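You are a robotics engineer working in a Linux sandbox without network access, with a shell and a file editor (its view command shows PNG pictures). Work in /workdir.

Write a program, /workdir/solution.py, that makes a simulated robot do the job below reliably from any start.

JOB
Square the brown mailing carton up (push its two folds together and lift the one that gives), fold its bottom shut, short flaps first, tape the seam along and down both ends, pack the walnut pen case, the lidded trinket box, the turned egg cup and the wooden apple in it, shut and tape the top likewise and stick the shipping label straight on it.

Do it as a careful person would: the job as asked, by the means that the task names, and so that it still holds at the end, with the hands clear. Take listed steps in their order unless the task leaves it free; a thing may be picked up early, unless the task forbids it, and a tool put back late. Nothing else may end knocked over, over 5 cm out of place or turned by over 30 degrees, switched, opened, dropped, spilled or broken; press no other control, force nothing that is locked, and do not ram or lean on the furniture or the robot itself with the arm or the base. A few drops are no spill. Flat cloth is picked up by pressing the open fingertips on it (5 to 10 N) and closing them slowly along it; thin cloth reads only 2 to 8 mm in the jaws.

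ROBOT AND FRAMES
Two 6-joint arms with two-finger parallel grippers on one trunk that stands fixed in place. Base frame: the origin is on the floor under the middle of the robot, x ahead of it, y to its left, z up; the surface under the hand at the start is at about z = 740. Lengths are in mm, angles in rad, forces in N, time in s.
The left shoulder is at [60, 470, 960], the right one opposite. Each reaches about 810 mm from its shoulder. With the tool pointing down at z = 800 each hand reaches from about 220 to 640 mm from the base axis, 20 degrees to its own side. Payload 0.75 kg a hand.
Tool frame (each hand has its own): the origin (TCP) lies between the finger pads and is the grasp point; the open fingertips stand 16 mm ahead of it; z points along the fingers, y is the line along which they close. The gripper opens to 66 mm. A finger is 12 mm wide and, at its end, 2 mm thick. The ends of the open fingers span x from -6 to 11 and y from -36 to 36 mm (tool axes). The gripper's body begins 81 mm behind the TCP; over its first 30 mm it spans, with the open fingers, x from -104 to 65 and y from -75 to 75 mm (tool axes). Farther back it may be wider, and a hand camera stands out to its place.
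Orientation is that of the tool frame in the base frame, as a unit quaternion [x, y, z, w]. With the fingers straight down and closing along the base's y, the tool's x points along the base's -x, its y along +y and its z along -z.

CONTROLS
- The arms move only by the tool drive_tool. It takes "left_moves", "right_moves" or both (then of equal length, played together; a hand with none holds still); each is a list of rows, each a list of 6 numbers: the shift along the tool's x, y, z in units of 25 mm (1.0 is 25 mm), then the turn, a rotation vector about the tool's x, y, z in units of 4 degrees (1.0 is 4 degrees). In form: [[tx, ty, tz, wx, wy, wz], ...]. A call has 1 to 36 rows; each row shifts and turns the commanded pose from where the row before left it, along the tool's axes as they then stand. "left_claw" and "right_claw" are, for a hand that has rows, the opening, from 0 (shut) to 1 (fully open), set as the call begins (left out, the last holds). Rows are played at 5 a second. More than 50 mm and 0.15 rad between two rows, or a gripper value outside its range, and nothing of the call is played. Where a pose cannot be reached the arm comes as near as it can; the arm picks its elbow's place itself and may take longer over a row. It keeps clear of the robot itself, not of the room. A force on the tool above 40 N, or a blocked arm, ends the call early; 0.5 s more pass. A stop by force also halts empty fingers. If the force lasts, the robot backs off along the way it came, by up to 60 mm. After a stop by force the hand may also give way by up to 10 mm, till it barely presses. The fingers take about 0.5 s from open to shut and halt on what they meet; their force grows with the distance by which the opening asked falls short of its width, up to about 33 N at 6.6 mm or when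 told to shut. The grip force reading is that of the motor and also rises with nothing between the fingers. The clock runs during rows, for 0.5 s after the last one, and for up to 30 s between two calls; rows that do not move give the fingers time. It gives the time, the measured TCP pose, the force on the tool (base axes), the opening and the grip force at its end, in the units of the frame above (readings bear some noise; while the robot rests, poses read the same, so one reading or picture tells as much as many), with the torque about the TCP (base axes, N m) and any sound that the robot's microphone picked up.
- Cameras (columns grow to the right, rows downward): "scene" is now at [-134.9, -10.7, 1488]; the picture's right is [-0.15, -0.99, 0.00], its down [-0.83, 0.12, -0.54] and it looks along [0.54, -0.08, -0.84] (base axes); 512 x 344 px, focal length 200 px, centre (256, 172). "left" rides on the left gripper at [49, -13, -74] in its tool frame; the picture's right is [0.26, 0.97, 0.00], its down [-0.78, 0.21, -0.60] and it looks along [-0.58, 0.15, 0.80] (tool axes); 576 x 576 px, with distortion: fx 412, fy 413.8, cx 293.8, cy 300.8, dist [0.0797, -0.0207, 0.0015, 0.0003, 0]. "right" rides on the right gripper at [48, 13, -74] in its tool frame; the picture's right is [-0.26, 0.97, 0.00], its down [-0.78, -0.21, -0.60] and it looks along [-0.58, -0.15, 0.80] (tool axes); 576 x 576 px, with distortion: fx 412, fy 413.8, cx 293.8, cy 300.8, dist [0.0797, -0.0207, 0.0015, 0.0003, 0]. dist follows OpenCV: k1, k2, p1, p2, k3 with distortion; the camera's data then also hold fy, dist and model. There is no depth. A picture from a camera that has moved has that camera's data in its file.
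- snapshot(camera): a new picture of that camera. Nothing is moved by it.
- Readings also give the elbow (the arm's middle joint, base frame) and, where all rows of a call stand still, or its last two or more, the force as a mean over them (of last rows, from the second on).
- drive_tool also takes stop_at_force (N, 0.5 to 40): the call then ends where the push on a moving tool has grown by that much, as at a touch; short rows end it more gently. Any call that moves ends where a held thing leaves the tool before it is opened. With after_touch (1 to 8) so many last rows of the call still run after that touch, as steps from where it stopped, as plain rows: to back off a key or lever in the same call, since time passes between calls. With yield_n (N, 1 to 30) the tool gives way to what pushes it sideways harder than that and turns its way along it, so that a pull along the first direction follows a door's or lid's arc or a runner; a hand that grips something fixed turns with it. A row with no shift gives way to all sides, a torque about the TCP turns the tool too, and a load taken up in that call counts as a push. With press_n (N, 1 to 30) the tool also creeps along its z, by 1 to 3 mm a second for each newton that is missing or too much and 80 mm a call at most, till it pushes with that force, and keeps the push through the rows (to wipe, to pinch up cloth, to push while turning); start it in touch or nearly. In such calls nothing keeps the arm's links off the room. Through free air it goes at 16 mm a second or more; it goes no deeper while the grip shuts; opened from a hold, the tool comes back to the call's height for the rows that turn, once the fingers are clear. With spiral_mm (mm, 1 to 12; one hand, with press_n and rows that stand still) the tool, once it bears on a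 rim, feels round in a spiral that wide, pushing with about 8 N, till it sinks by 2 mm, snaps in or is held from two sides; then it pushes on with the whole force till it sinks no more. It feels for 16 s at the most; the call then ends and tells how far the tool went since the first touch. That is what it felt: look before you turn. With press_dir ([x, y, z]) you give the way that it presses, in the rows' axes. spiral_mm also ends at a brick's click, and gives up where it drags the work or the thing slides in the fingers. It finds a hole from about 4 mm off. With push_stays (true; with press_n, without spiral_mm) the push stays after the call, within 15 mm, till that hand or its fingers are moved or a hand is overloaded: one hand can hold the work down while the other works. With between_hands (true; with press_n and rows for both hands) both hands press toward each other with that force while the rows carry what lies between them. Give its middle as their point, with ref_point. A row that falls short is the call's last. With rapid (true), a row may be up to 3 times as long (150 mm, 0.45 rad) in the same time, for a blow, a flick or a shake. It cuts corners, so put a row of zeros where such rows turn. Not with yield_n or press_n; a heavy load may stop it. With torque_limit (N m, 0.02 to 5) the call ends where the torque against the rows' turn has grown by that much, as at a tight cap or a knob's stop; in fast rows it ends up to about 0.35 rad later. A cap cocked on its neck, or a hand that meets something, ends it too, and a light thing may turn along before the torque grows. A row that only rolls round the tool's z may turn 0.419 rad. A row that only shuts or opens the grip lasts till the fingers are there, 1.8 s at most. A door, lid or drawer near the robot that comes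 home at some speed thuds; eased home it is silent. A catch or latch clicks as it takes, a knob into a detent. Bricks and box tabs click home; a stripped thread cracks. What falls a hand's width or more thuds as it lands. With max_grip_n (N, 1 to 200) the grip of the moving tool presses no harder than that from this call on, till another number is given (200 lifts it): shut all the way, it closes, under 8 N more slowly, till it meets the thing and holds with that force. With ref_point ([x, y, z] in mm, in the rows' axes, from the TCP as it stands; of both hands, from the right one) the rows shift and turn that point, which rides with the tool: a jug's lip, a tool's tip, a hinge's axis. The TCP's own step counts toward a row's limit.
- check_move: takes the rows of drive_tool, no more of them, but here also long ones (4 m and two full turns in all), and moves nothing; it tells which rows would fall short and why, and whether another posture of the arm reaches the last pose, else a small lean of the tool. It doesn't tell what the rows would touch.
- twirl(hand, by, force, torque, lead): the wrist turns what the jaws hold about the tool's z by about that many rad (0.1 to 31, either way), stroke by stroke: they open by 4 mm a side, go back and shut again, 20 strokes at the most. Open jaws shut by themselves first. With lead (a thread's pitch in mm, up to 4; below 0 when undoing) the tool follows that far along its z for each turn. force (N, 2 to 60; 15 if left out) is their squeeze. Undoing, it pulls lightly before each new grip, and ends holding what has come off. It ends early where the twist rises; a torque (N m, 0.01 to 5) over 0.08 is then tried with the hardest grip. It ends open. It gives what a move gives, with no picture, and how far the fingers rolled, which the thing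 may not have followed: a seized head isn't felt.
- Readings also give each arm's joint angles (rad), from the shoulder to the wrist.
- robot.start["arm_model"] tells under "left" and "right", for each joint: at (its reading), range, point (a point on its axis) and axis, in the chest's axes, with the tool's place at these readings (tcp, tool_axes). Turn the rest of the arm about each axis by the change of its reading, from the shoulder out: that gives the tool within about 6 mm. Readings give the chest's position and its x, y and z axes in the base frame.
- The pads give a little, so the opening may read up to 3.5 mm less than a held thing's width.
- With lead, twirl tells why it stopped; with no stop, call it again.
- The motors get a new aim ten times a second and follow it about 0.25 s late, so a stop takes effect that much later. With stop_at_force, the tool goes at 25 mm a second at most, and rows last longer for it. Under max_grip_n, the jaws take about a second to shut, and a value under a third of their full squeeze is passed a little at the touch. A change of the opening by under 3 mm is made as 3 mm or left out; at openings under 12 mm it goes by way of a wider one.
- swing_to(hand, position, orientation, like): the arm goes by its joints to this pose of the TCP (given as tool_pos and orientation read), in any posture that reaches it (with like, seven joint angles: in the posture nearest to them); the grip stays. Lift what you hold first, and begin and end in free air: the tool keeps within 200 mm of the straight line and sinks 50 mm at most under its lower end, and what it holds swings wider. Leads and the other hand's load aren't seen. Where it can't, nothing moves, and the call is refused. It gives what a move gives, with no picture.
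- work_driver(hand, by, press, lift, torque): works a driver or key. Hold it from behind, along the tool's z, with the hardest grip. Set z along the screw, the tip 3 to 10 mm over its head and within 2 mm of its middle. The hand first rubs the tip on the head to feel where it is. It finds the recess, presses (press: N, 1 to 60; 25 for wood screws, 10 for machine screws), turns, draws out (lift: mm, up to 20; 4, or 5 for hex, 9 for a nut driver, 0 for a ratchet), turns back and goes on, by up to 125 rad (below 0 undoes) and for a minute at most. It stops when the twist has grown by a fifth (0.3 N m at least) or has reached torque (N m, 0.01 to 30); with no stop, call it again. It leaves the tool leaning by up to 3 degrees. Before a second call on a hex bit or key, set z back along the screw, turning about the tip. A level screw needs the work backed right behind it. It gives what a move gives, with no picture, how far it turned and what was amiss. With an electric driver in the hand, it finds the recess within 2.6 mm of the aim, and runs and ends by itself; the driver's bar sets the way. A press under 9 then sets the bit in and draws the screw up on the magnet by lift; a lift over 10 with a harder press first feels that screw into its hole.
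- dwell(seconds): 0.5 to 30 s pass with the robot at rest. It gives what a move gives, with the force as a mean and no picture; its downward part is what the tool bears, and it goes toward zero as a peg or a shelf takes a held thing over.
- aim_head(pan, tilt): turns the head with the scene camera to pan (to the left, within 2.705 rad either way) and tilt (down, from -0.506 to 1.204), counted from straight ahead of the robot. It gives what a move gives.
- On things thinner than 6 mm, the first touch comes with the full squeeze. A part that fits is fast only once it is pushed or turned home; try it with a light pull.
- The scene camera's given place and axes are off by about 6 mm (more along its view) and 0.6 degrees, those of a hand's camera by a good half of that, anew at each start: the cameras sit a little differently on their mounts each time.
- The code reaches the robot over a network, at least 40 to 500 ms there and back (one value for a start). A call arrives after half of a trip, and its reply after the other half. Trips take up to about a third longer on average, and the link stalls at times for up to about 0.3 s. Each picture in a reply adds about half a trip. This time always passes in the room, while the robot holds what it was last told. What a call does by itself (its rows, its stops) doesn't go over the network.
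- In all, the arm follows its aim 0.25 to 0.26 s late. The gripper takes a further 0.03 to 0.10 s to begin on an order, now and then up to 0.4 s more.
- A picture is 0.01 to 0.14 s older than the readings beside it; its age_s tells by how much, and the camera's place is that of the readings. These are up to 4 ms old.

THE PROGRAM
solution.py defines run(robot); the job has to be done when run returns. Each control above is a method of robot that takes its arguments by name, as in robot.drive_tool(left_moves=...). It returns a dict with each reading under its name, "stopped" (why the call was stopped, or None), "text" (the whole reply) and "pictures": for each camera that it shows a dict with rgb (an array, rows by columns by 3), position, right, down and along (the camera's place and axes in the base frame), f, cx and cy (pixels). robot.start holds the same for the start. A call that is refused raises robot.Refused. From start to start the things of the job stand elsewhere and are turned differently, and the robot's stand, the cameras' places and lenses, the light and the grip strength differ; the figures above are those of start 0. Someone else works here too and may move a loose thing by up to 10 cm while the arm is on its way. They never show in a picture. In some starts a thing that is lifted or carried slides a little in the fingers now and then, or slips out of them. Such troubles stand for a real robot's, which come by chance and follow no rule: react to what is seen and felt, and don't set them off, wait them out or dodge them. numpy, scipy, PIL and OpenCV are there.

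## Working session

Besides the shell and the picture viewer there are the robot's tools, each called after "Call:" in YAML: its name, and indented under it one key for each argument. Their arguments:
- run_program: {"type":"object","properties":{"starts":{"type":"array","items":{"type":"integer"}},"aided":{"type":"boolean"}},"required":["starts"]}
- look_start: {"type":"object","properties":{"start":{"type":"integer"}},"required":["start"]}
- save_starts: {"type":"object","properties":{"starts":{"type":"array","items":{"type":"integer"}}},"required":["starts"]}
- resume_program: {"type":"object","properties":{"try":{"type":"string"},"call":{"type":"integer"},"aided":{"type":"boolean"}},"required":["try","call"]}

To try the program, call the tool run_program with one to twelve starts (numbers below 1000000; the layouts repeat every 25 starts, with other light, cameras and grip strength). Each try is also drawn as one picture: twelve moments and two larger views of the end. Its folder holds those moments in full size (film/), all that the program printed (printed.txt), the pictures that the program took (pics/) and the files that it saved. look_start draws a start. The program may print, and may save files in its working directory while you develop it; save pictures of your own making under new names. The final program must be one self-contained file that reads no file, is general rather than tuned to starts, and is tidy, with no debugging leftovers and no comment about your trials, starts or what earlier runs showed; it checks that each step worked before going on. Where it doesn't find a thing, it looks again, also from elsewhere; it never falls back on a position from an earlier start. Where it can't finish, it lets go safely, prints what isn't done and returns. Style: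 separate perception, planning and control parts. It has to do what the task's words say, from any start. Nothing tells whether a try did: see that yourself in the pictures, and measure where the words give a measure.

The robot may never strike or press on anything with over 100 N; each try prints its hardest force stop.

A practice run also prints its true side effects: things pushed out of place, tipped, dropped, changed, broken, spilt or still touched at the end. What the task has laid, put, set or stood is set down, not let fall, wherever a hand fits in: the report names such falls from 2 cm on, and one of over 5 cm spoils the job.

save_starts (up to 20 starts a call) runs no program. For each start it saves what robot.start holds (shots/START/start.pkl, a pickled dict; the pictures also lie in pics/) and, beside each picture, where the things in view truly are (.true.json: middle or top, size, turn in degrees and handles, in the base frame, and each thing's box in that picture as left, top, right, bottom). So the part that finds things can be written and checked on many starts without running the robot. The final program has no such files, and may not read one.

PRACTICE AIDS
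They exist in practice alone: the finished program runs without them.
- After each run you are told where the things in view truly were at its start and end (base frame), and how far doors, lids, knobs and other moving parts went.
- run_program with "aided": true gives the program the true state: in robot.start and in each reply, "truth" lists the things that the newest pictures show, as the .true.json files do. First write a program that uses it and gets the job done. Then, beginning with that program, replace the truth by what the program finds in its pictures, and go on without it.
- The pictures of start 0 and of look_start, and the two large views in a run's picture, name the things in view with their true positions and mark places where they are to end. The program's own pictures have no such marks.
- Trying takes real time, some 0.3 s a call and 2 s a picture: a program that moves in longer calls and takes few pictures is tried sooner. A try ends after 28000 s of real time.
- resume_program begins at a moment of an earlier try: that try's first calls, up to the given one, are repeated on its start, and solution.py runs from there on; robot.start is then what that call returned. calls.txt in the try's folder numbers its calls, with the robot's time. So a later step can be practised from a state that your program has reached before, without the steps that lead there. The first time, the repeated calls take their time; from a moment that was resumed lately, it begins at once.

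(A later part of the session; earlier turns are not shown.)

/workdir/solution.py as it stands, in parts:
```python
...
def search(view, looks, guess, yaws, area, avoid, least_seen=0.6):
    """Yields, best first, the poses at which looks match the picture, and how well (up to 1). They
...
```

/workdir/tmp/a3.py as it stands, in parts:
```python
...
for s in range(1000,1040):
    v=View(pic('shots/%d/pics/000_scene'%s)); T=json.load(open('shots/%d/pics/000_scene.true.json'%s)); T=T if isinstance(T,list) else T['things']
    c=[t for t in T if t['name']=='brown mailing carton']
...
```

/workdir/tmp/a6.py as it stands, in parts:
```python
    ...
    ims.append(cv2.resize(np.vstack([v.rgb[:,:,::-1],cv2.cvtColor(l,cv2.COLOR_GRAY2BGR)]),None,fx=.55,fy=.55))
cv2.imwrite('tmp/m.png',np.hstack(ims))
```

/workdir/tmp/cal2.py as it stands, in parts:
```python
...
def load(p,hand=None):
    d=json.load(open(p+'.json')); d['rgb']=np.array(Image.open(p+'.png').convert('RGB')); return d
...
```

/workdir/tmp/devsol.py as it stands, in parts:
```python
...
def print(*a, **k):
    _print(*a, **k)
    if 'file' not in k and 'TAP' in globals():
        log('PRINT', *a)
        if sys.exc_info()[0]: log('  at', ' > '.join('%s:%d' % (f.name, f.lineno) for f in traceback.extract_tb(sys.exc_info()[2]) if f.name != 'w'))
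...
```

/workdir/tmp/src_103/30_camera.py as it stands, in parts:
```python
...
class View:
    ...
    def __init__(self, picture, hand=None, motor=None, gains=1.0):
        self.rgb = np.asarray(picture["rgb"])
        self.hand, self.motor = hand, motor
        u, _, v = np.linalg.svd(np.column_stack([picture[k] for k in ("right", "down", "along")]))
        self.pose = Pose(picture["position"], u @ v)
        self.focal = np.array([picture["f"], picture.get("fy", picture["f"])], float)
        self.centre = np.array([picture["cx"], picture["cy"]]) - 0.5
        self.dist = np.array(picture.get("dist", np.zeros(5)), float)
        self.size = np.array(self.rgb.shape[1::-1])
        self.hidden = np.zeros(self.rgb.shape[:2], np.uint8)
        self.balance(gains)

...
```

```bash
cd /workdir && cat > tools/proof.py <<'E'
import sys, json, glob, numpy as np, cv2, os
def pics(d):
    out=[]
    for f in glob.glob(d+'/pics/*.json'):
        if f.endswith('true.json'): continue
        n,cam=os.path.basename(f)[:-5].split('_'); j=json.load(open(f)); out.append((int(n),cam,j,f[:-5]+'.png'))
    return sorted(out,key=lambda e:e[:2])
def hit(j,z):
    p,a=np.array(j['position']),np.array(j['along']); t=(z-p[2])/a[2] if a[2]<-0.05 else 1e9
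    return p+t*a,t
def tile(e,text,S,crop=None):
    im=cv2.imread(e[3]) if e else np.zeros((576,576,3),np.uint8)
    if e and crop:
        j=e[2]; d=np.array(crop[0])-j['position']; z=d@j['along']; u=int(j['cx']+j['f']*(d@j['right'])/z); v=int(j['cy']+j['f']*(d@j['down'])/z); r=int(j['f']*crop[1]/z)
        im=cv2.copyMakeBorder(im,400,400,400,400,0)[v+400-r:v+400+r,u+400-r:u+400+r]
    im=cv2.resize(im,(S,S),interpolation=cv2.INTER_AREA if im.shape[0]>S else cv2.INTER_CUBIC)
    cv2.putText(im,f"{text} {e[0] if e else ''}",(3,13),0,0.42,(0,255,255),1); return im
rows=[]
for t in sys.argv[1:]:
    r,s=t.split('_'); P=pics(f'runs/{r}_start{s}')
    ends=[e for e in P if e[1]!='scene' and 262<hit(e[2],843)[1]<298 and 55<np.linalg.norm(hit(e[2],843)[0][:2]-[385,-85])<135 and -0.87<e[2]['along'][2]<-0.6]
    tall=[e for e in P if e[1]!='scene' and 262<hit(e[2],912)[1]<298 and 55<np.linalg.norm(hit(e[2],912)[0][:2]-[385,-85])<135 and -0.87<e[2]['along'][2]<-0.6 and e[0]>120]
    last=lambda L,c: ([e for e in L if e[1]==c] or [None])[-1]
    print(s,[(e[0],e[1][0]) for e in tall],[(e[0],e[1][0]) for e in ends])
    b=max([e[0] for e in tall] or [300])
    inside=[e for e in P if e[1]!='scene' and e[0]>b and np.linalg.norm(np.array(e[2]['position'][:2])-[385,-85])<150 and e[2]['position'][2]<1030 and e[0]<P[-1][0]-200]
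    top=[e for e in P if e[1]!='scene'][-1]
    S=250
    rows.append(np.hstack([tile(last(tall,'left'),s+' bottom near',S),tile(last(tall,'right'),'bottom far',S),tile(inside[-1] if inside else None,'inside',S),tile(last(ends,'left'),'top near',S),tile(last(ends,'right'),'top far',S),tile(top,'label',S)]))
cv2.imwrite('tmp/m.png',np.vstack(rows))
E
python3 tools/proof.py 103_30{0,1,2,3,4}; cp tmp/m.png tmp/m1.png;  python3 tools/proof.py 103_30{5,6,7,8,9}; cp tmp/m.png tmp/m2.png
```

```text
300 [] []
301 [] [(12, 'l')]
302 [] [(11, 'l'), (36, 'r')]
303 [] [(9, 'l'), (37, 'r')]
304 [] []
305 [] []
306 [] [(11, 'l')]
307 [] []
308 [] [(22, 'l')]
309 [] []
```

View /workdir/tmp/m1.png

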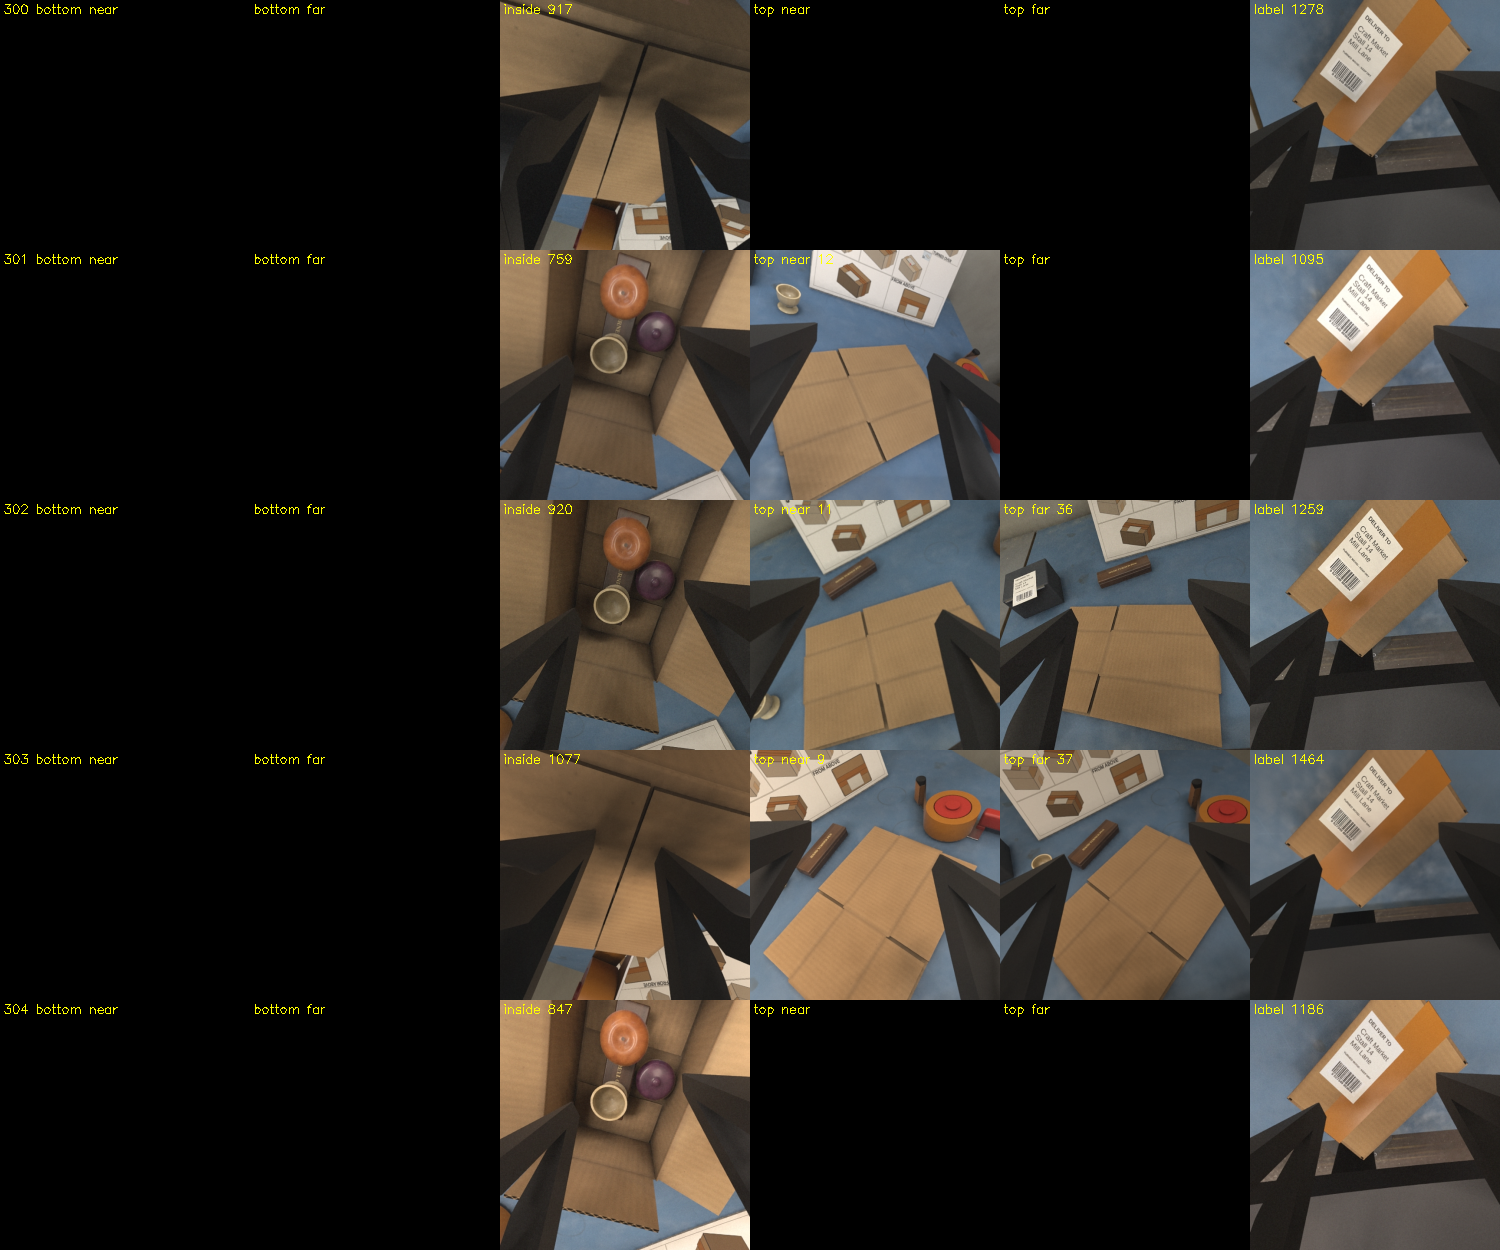

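View /workdir/tmp/m2.png

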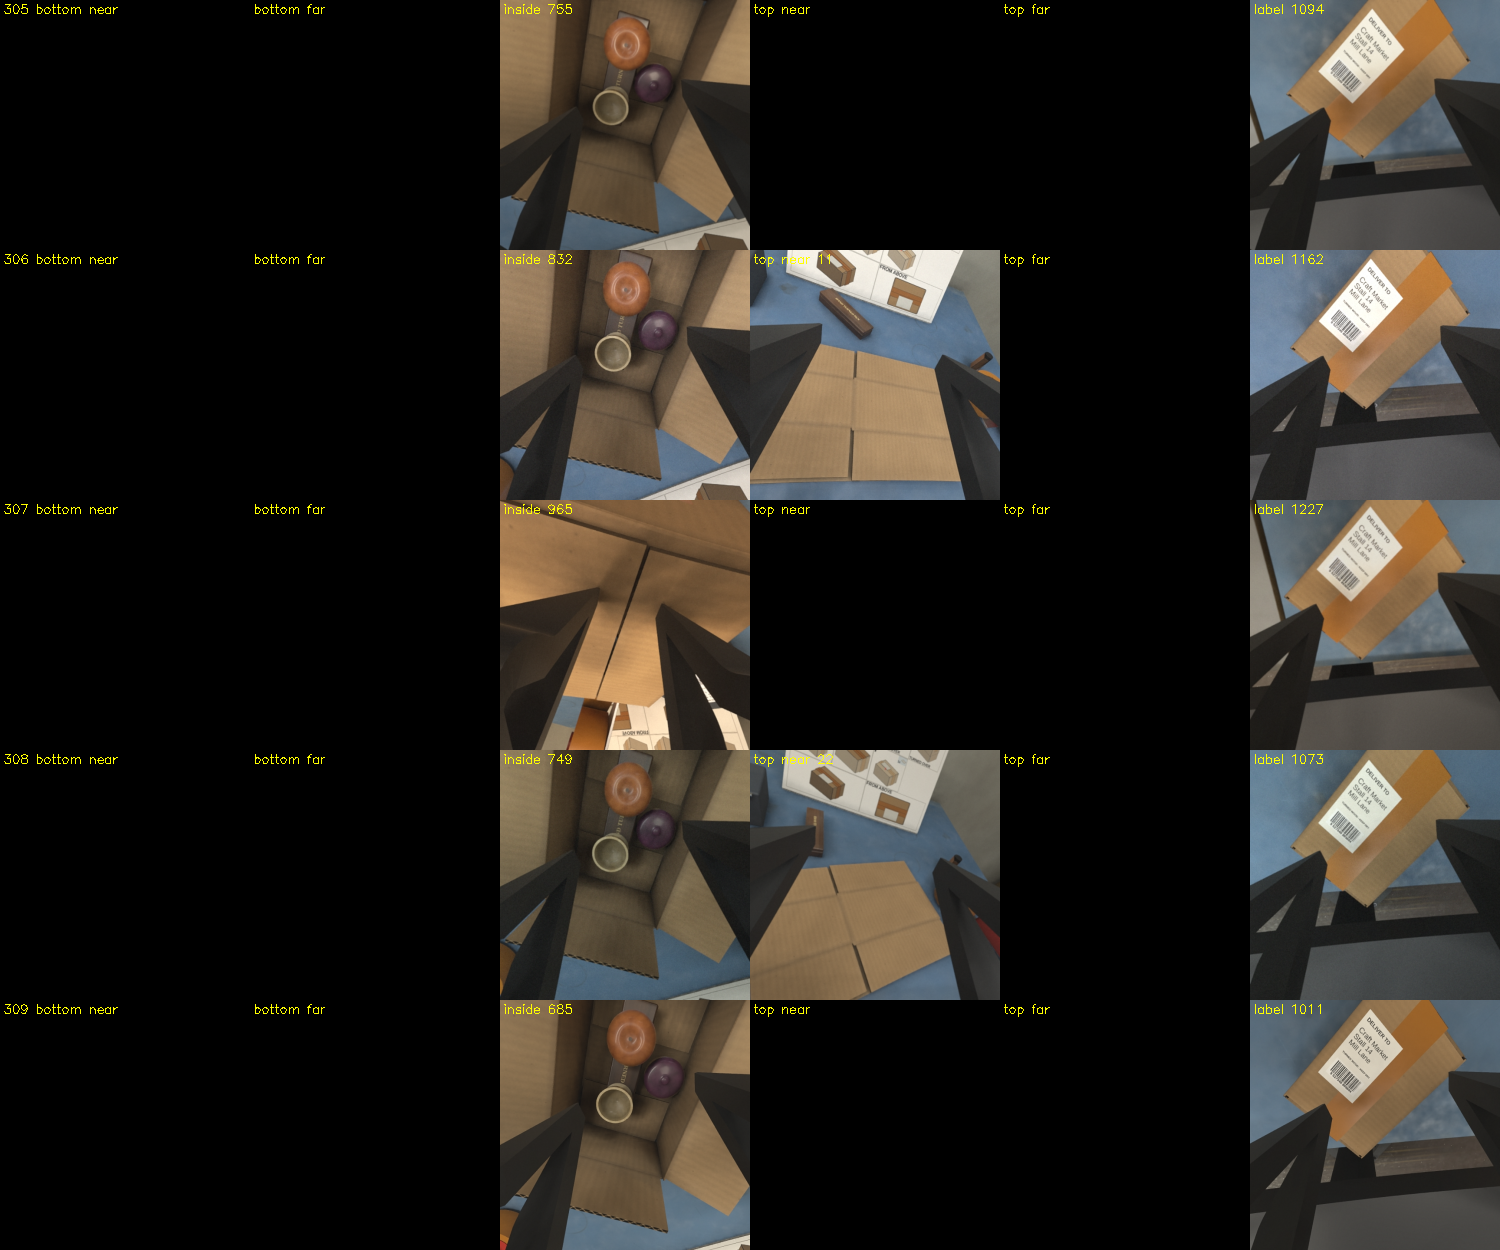

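```bash
cd /workdir && python3 - <<'E'
s=open('tools/proof.py').read()
a=s.index("    ends=["); b=s.index("    last=")
s=s[:a]+'''    def endview(e,z):
        if e[1]=='scene' or e[0]<150: return False
        end=-1 if e[1]=='left' else 1; o=end*np.array([np.cos(.73),np.sin(.73),0]); t=np.array([385,-85,z])+90*o
        d=np.array(e[2]['position'])-t; n=np.linalg.norm(d)
        return 245<n<315 and d@o>110 and 165<d[2]<265 and 0.87<-(d/n)@e[2]['along']<0.97
    allv=[e for e in P if endview(e,843) or endview(e,912)]
    inside=[e for e in P if e[1]=='right' and e[0]>allv[0][0] and np.linalg.norm(np.array(e[2]['position'][:2])-[385,-85])<150 and 960<e[2]['position'][2]<1030 and e[0]<P[-1][0]-200]
    tall=[e for e in allv if e[0]<inside[-1][0] and endview(e,912)]; ends=[e for e in allv if e[0]>inside[-1][0] and endview(e,843)]
'''+s[b:]
a=s.index("    b=max("); b=s.index("    top=")
s=s[:a]+s[b:]
s=s.replace(",tile(top,'label',S)","").replace("S=250","S=290")
open('tools/proof.py','w').write(s)
E
python3 tools/proof.py 103_30{0,1,2,3,4}; cp tmp/m.png tmp/m1.png;  python3 tools/proof.py 103_30{5,6,7,8,9}; cp tmp/m.png tmp/m2.png
```

```text
Traceback (most recent call last):
  File "/workdir/tools/proof.py", line 27, in <module>
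    inside=[e for e in P if e[1]=='right' and e[0]>allv[0][0] and np.linalg.norm(np.array(e[2]['position'][:2])-[385,-85])<150 and 960<e[2]['position'][2]<1030 and e[0]<P[-1][0]-200]
                                                   ~~~~^^^
IndexError: list index out of range
Traceback (most recent call last):
  File "/workdir/tools/proof.py", line 27, in <module>
    inside=[e for e in P if e[1]=='right' and e[0]>allv[0][0] and np.linalg.norm(np.array(e[2]['position'][:2])-[385,-85])<150 and 960<e[2]['position'][2]<1030 and e[0]<P[-1][0]-200]
                                                   ~~~~^^^
IndexError: list index out of range
```

View /workdir/tmp/m1.png

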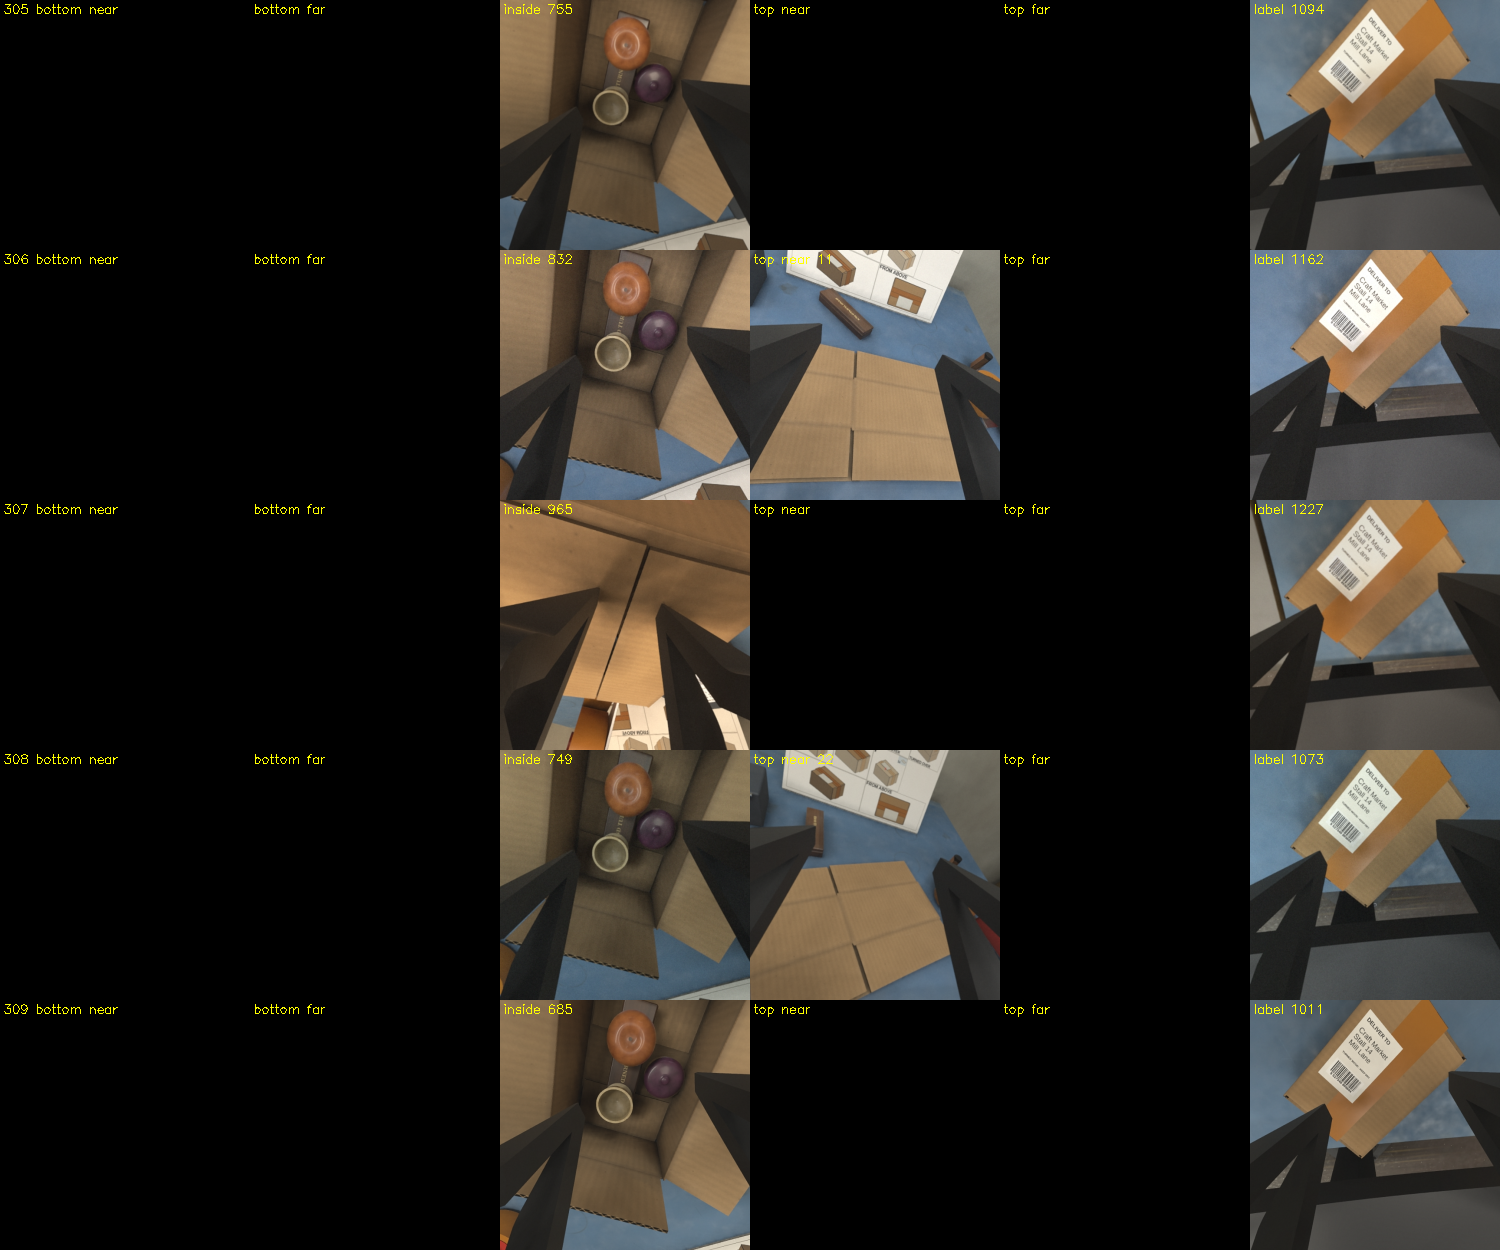

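View /workdir/tmp/m2.png

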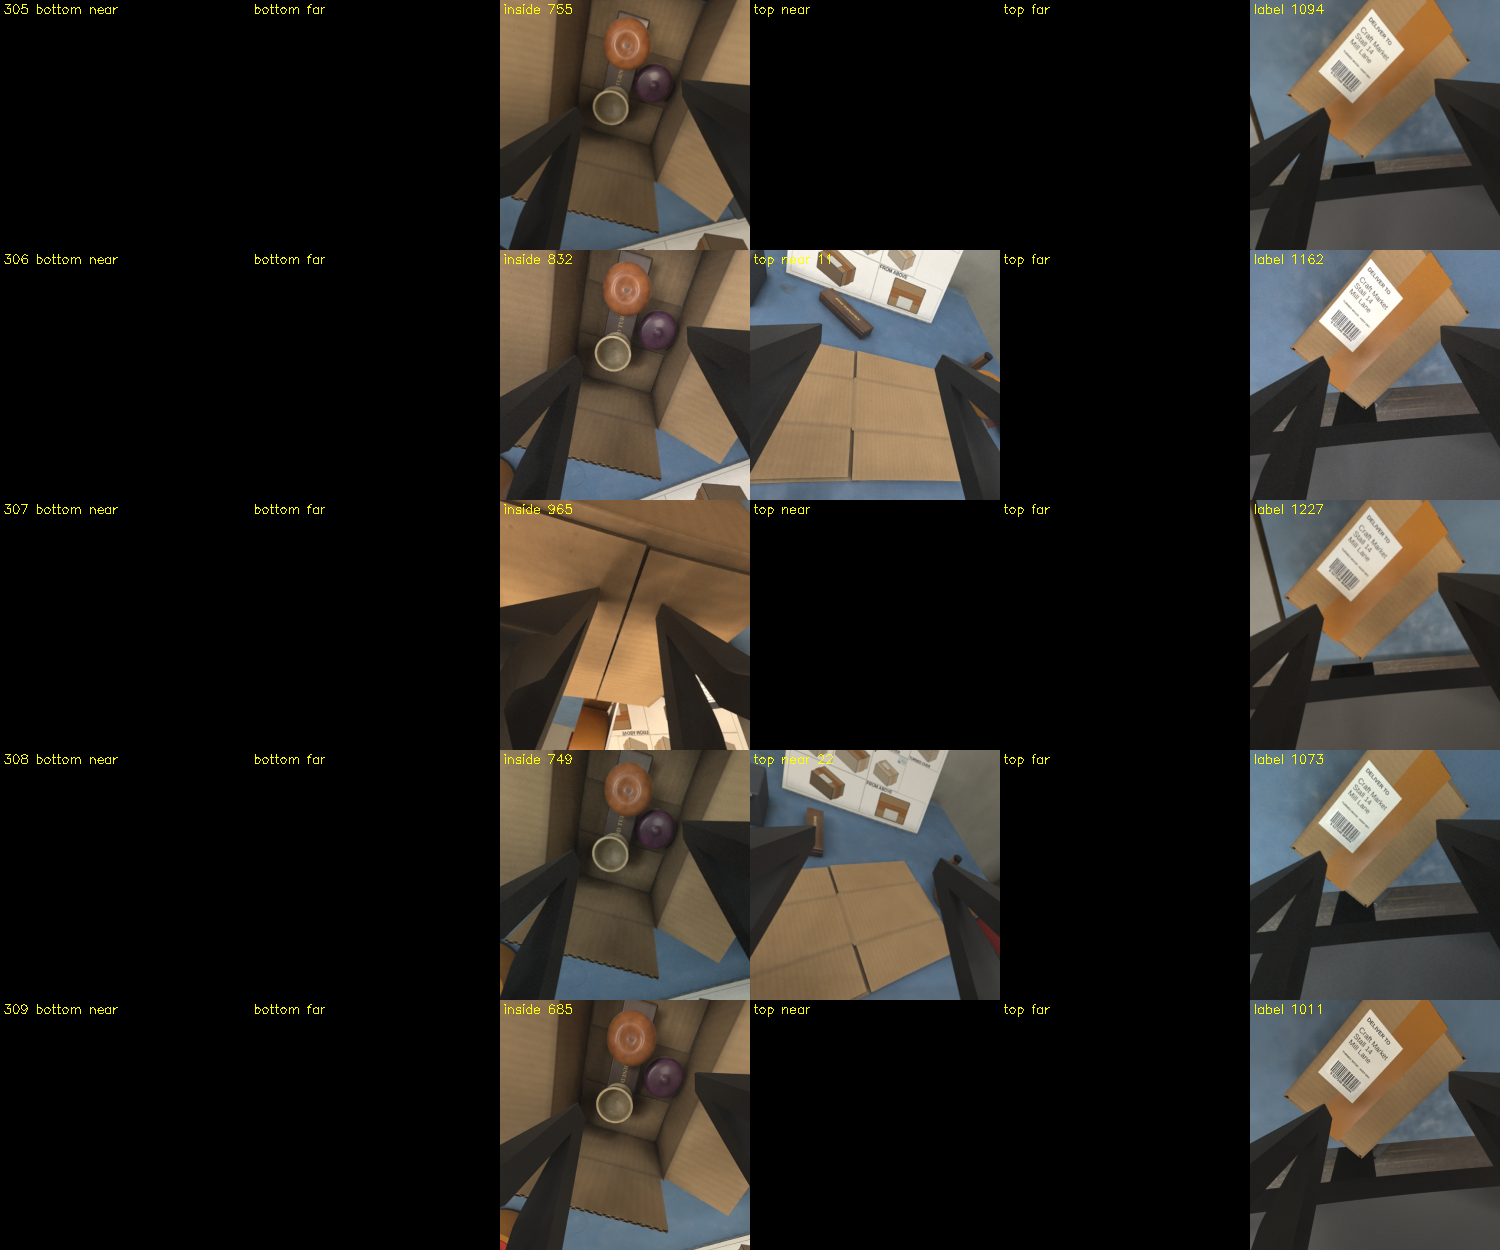

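```bash
cd /workdir && grep -n "^WORK\|^PACKING" src/*.py; python3 - <<'E'
import sys; sys.argv=['x']
exec(open('tools/proof.py').read().split('rows=[]')[0])
for e in pics('runs/103_start309'):
    if e[1]!='scene' and e[0]>300 and abs(e[2]['position'][1])<380: print(e[0],e[1],np.round(e[2]['position']),np.round(e[2]['along'],2))
E
```

```text
src/34_finding.py:5:WORK_AREA = np.array([[120.0, -850.0], [760.0, 520.0]])
src/44_poses.py:5:WORK = Pose([366, -75, TABLE], rz(-48 * DEG))                    # where both hands reach the carton's bottom
src/44_poses.py:6:PACKING = Pose([388, -83, TABLE], WORK.R)                        # and its top
420 left [259.  20. 991.] [ 0.62 -0.53 -0.59]
494 left [ 161.  146. 1117.] [ 0.29 -0.29 -0.91]
498 right [ 558. -297. 1112.] [-0.46  0.21 -0.86]
613 right [ 413. -152.  994.] [-0.24  0.54 -0.8 ]
621 right [ 640. -327.  919.] [-0.36 -0.74 -0.56]
625 right [ 640. -347.  866.] [-0.36 -0.74 -0.56]
638 right [ 318. -124.  966.] [ 0.73  0.42 -0.55]
665 right [ 388. -132. 1041.] [ 0.09  0.49 -0.87]
685 right [ 370.  -57. 1023.] [ 0.31 -0.27 -0.91]
869 left [282.   6. 922.] [ 0.64 -0.5  -0.59]
938 left [ 178.  132. 1045.] [ 0.29 -0.27 -0.92]
941 right [ 590. -297. 1040.] [-0.49  0.18 -0.86]
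948 left [538. 131. 999.] [-0.02 -0.18 -0.98]
987 right [ 414.  -62. 1109.] [-0.34 -0.05 -0.94]
1011 right [ 414.  -62. 1108.] [-0.35 -0.05 -0.94]
```

```bash
cd /workdir && sed -i 's/np.cos(.73),np.sin(.73)/np.cos(-.84),np.sin(-.84)/; s/245<n<315/225<n<335/; s/0.87<-(d\/n)@e\[2\]\[.along.\]<0.97/0.8<-(d\/n)@e[2]["along"]/; s/960<e\[2\]\[.position.\]\[2\]<1030/960<e[2]["position"][2]<1035/' tools/proof.py && python3 tools/proof.py 103_30{0,1,2,3,4} && cp tmp/m.png tmp/m1.png &&  python3 tools/proof.py 103_30{5,6,7,8,9} && cp tmp/m.png tmp/m2.png
```

```text
300 [(540, 'l'), (543, 'r')] [(1005, 'l'), (1010, 'r'), (1212, 'l'), (1215, 'r')]
301 [(564, 'l'), (568, 'r')] [(1018, 'l'), (1023, 'r')]
302 [(726, 'l'), (730, 'r')] [(1185, 'l'), (1190, 'r')]
303 [(688, 'l'), (691, 'r')] [(1157, 'l'), (1160, 'r'), (1389, 'l'), (1394, 'r')]
304 [(630, 'l'), (633, 'r')] [(1110, 'l'), (1115, 'r')]
305 [(563, 'l'), (566, 'r')] [(1021, 'l'), (1025, 'r')]
306 [(634, 'l'), (637, 'r')] [(1093, 'l'), (1096, 'r')]
307 [(518, 'l'), (521, 'r')] [(1161, 'l'), (1164, 'r')]
308 [(519, 'l'), (523, 'r')] [(998, 'l'), (1003, 'r')]
309 [(494, 'l'), (498, 'r')] [(938, 'l'), (941, 'r')]
```

View /workdir/tmp/m1.png

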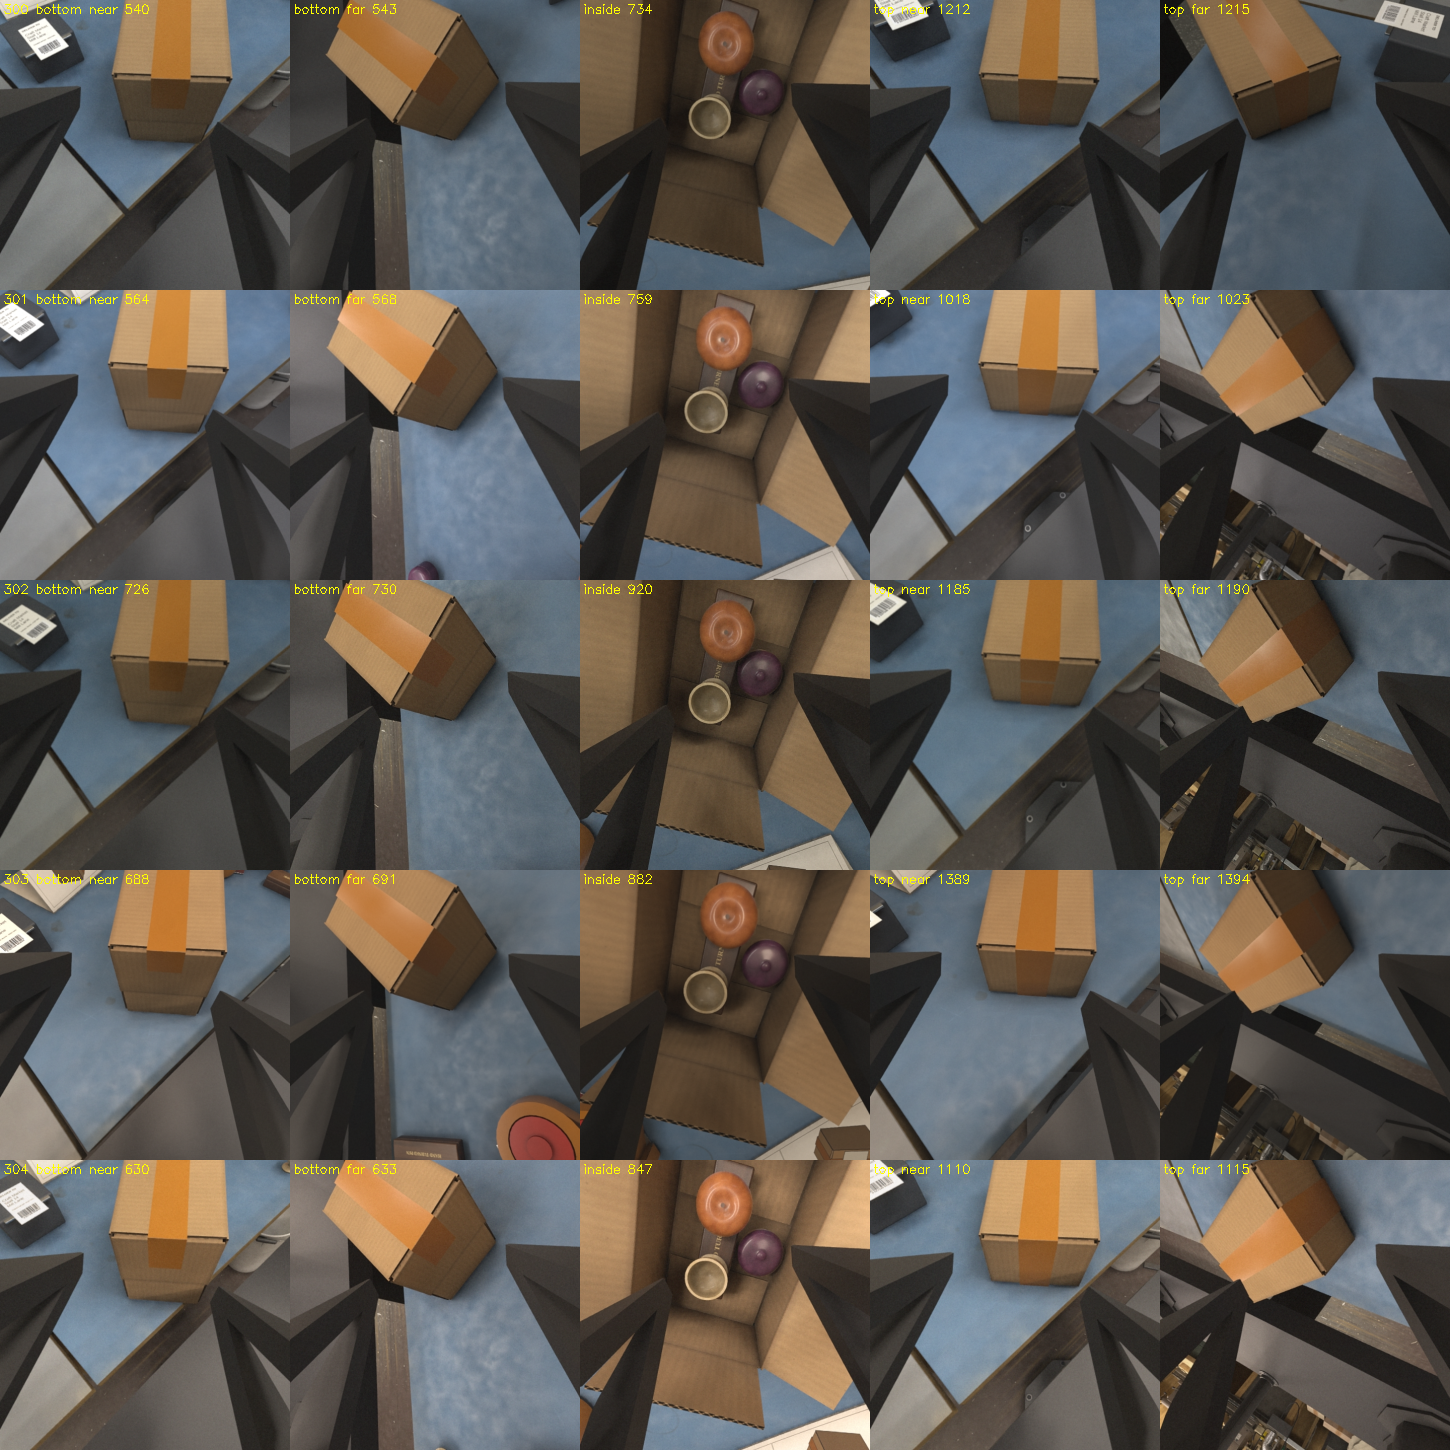

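View /workdir/tmp/m2.png

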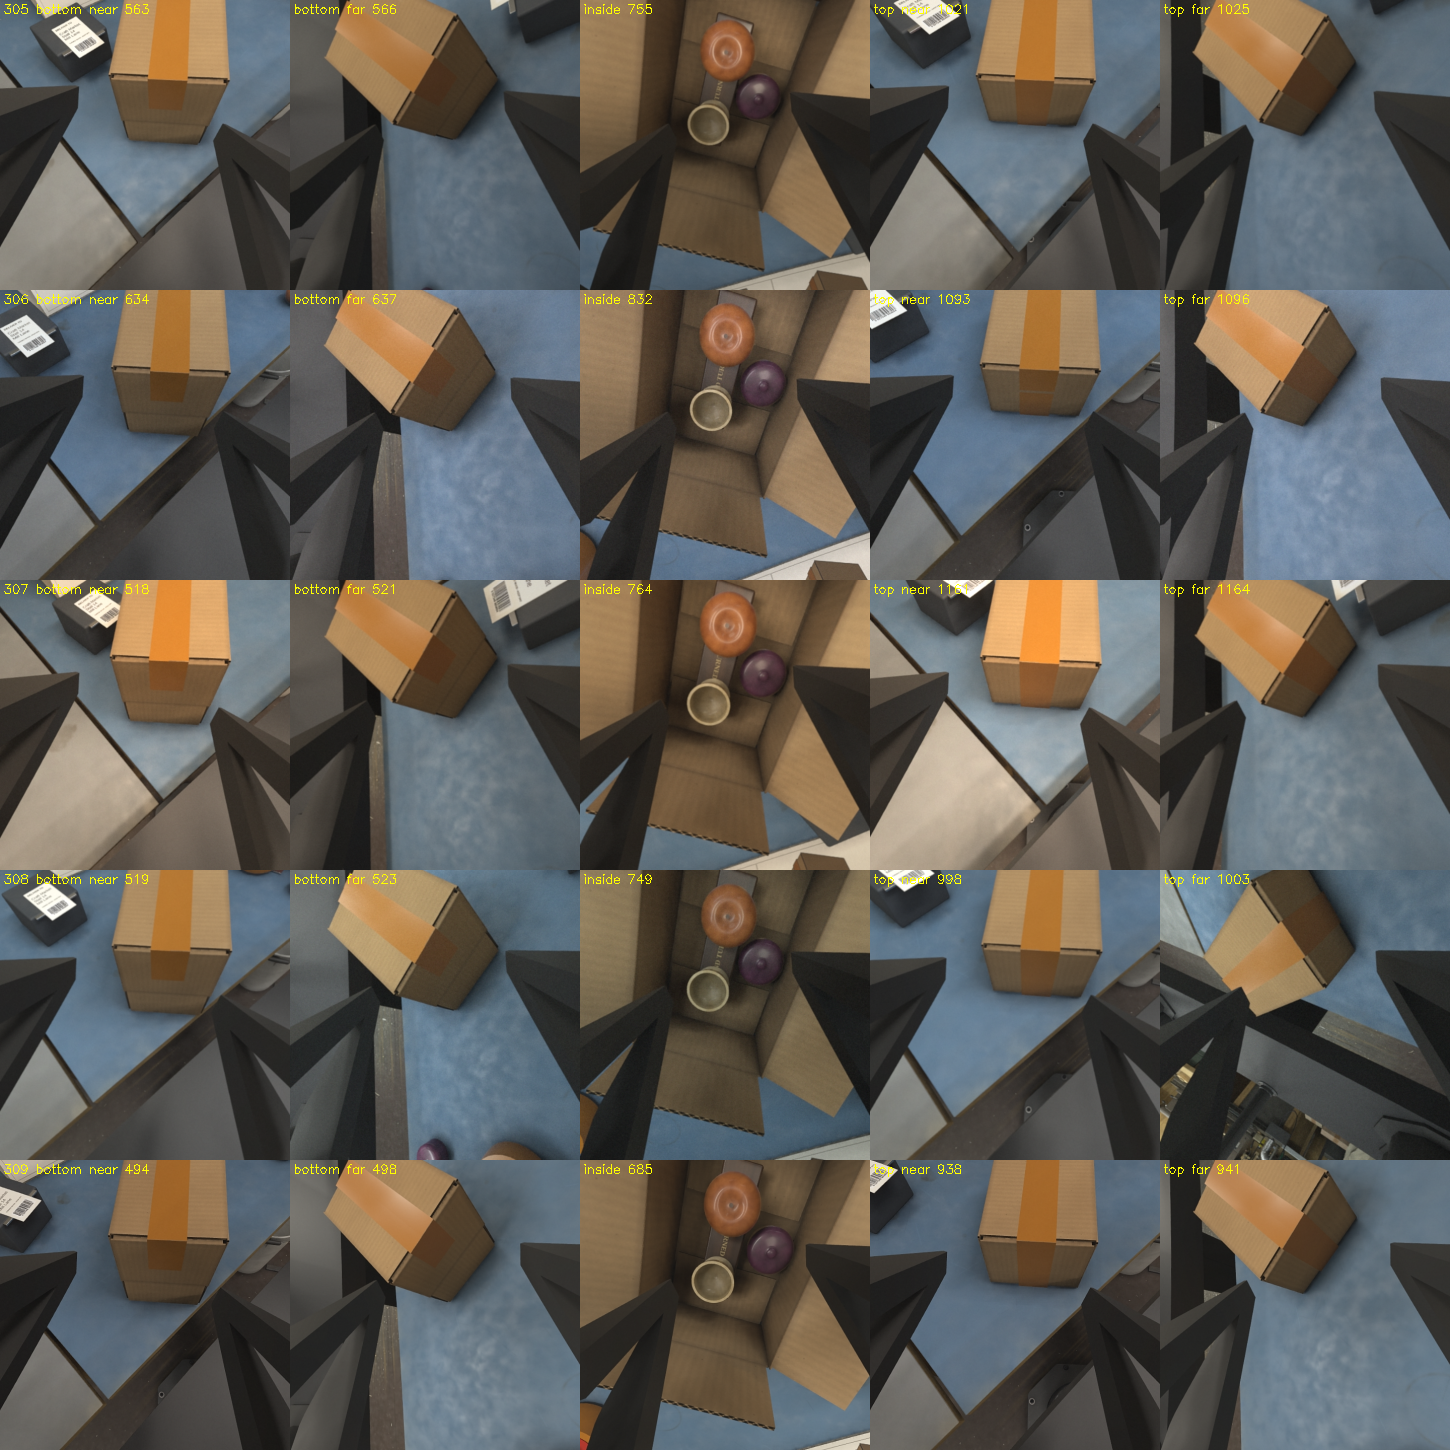

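```bash
cd /workdir; cmp solution.py runs/103_start300/solution.py; grep -n "held up" -B32 -A6 src/50_control.py; W=170 tools/lg.sh 100_222 0 2000 | grep -A1 "held up"; python3 - <<'E'
import ast,re,collections
s=open('solution.py').read(); t=ast.parse(s)
words=collections.Counter(re.findall(r'\w+',s))
for n in ast.walk(t):
    if isinstance(n,(ast.FunctionDef,ast.ClassDef)) and words[n.name]<2 and not n.name.startswith('__'): print('unused',n.name)
    if isinstance(n,ast.Name) and isinstance(n.ctx,ast.Store) and words[n.id]<2: print('unused var',n.id)
print('long',[(i+1,len(l)) for i,l in enumerate(s.split('\n')) if len(l)>132])
print([l for l in s.split('\n') if re.search(r'print\(|trial|debug|TODO|start \d|sleep',l)])
print(s[:1800])
E
python3 -m pyflakes solution.py 2>&1 | head; tools/go.sh "tries=12,last='make room'"
```

```text
168-        self.follow(paths, pushes=ramps, **options)
169-
170-    def press(self, pushes, rows=3):
171-        """Changes the forces that hands exert ({hand: force}) where they stand."""
172-        self.move({hand: hand.aim for hand in pushes}, pushes=pushes, rows=rows)
173-
174-    def bear_down(self, hand, force):
175-        """Presses down with a hand that nearly touches, till it reads that much more force."""
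176-        free = hand.force[2]
177-        for _ in range(7):
178-            missing = force - (hand.force[2] - free)
179-            if missing < 0.25 * force:
180-                return
181-            self.press({hand: hand.push - missing * Z})
182-        raise Failed("the fingers find nothing to press on")
183-
184-    def trace(self, goals, step=9.0, most=(12, 12), extra=1, gaps=None, press=None, astray=np.inf):
185-        """As move, but step by step, pushing as hard as it takes to stay on the way, within
186-        most (sideways and upright, N), and with the force press if that is given. extra more
187-        steps are spent at the end. gaps gives a hand's openings along the way. It gives up where
188-        a hand lags by more than astray."""
189-        ways = {hand: (hand.arm, hand.q, [hand.aim] + (way if isinstance(way, list) else [way]))
190-                for hand, way in goals.items()}
191-        paths = straight_paths(ways, step / (2 * ROW_TIME), spin=0.06)
192-        count = len(next(iter(paths.values())))
193-        for k in range(0, count + 2 * extra, 2):
194-            for hand in goals:
195-                hand.lean_in(*most, press)
196-            claws = {hand: np.interp((k + 2) / count, np.linspace(0, 1, len(each)), each)
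197-                     for hand, each in (gaps or {}).items()}
198-            self.follow({hand: path[k:k + 2] or path[-1:] for hand, path in paths.items()}, claws)
199-            if any(np.linalg.norm(hand.lag * [0.6, 0.6, 1]) > astray for hand in goals):
200:                raise Failed("a hand is held up")
201-
202-    def settle(self, *hands, within=1.2):
203-        """Corrects the command until the free-moving hands read where they should be."""
204-        for attempt in range(4):
205-            if any(attempt > 1 and np.linalg.norm(hand.lag) > 9 or np.linalg.norm(hand.force) > 28 for hand in hands):
206:                raise Failed("a hand is held up")
207-            off = [hand for hand in hands if np.any(np.array(hand.pose.apart(hand.aim))
208-                                                    > [within, 0.6 * within * DEG])]
209-            if not off:
210-                break
211-            for hand in off:
212-                miss = hand.goal - hand.motor
1065 PRINT Trouble with the step 'tape the top': a hand is held up.
1065 at attempt:3335 > <lambda>:3247 > tape:3305 > __init__:2980 > begin:2217 > settle:2115
unused at_height
long [(1548, 138), (1590, 139), (1613, 134), (3301, 141)]
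['            print(f"Trouble with the step \'{what}\': {trouble}.")', '            print("Not done: " + ", ".join(what for what, _ in steps[index:]) + ".")', '    print("The carton is packed, taped and labelled.")']
"""Sets up a flat mailing carton, packs it, tapes it and labels it with two light arms.

Parts, in this order: geometry, arm model, perception, planning, control, the job.
Lengths are in mm and angles in rad unless a name says degrees.
"""
import itertools

import cv2
import numpy as np
from scipy.spatial.distance import cdist
from scipy.spatial.transform import Rotation

# ======================================================================================
# Geometry
# ======================================================================================

X, Y, Z = np.eye(3)
TABLE = 740.0
DEG = np.pi / 180


class Failed(Exception):
    """A step could not be done, or its check did not pass."""


def unit(v):
    v = np.asarray(v, float)
    return v / np.linalg.norm(v)


def rx(a):
    c, s = np.cos(a), np.sin(a)
    return np.array([[1, 0, 0], [0, c, -s], [0, s, c]])


def ry(a):
    c, s = np.cos(a), np.sin(a)
    return np.array([[c, 0, s], [0, 1, 0], [-s, 0, c]])


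def rz(a):
    c, s = np.cos(a), np.sin(a)
    return np.array([[c, -s, 0], [s, c, 0], [0, 0, 1]])


def turn(vector):
    return cv2.Rodrigues(np.asarray(vector, float))[0]


def turn_vector(matrix):
    return Rotation.from_matrix(matrix).as_rotvec()


def wrap(angle, period=2 * np.pi):
    return (angle + period / 2) % period - period / 2


def axes(z, x):
    """The rotation whose z axis is z and whose x axis is as near to x as can be."""
    z = unit(z)
    x = unit(x - z * np.dot(x, z))
    return np.column_stack([x, np.cross(z, x), z])


class Pose:
    """A place p and a rotation R. pose @ other chains poses, pose(points) maps points."""

    def __init__(self, p=(0, 0, 0), R=np.eye(3)):
        self.p = np.array(p, float)
        self.R = np.array(R, float)

    def __matmul__(self, other):
 
python3.13: No module named pyflakes
```

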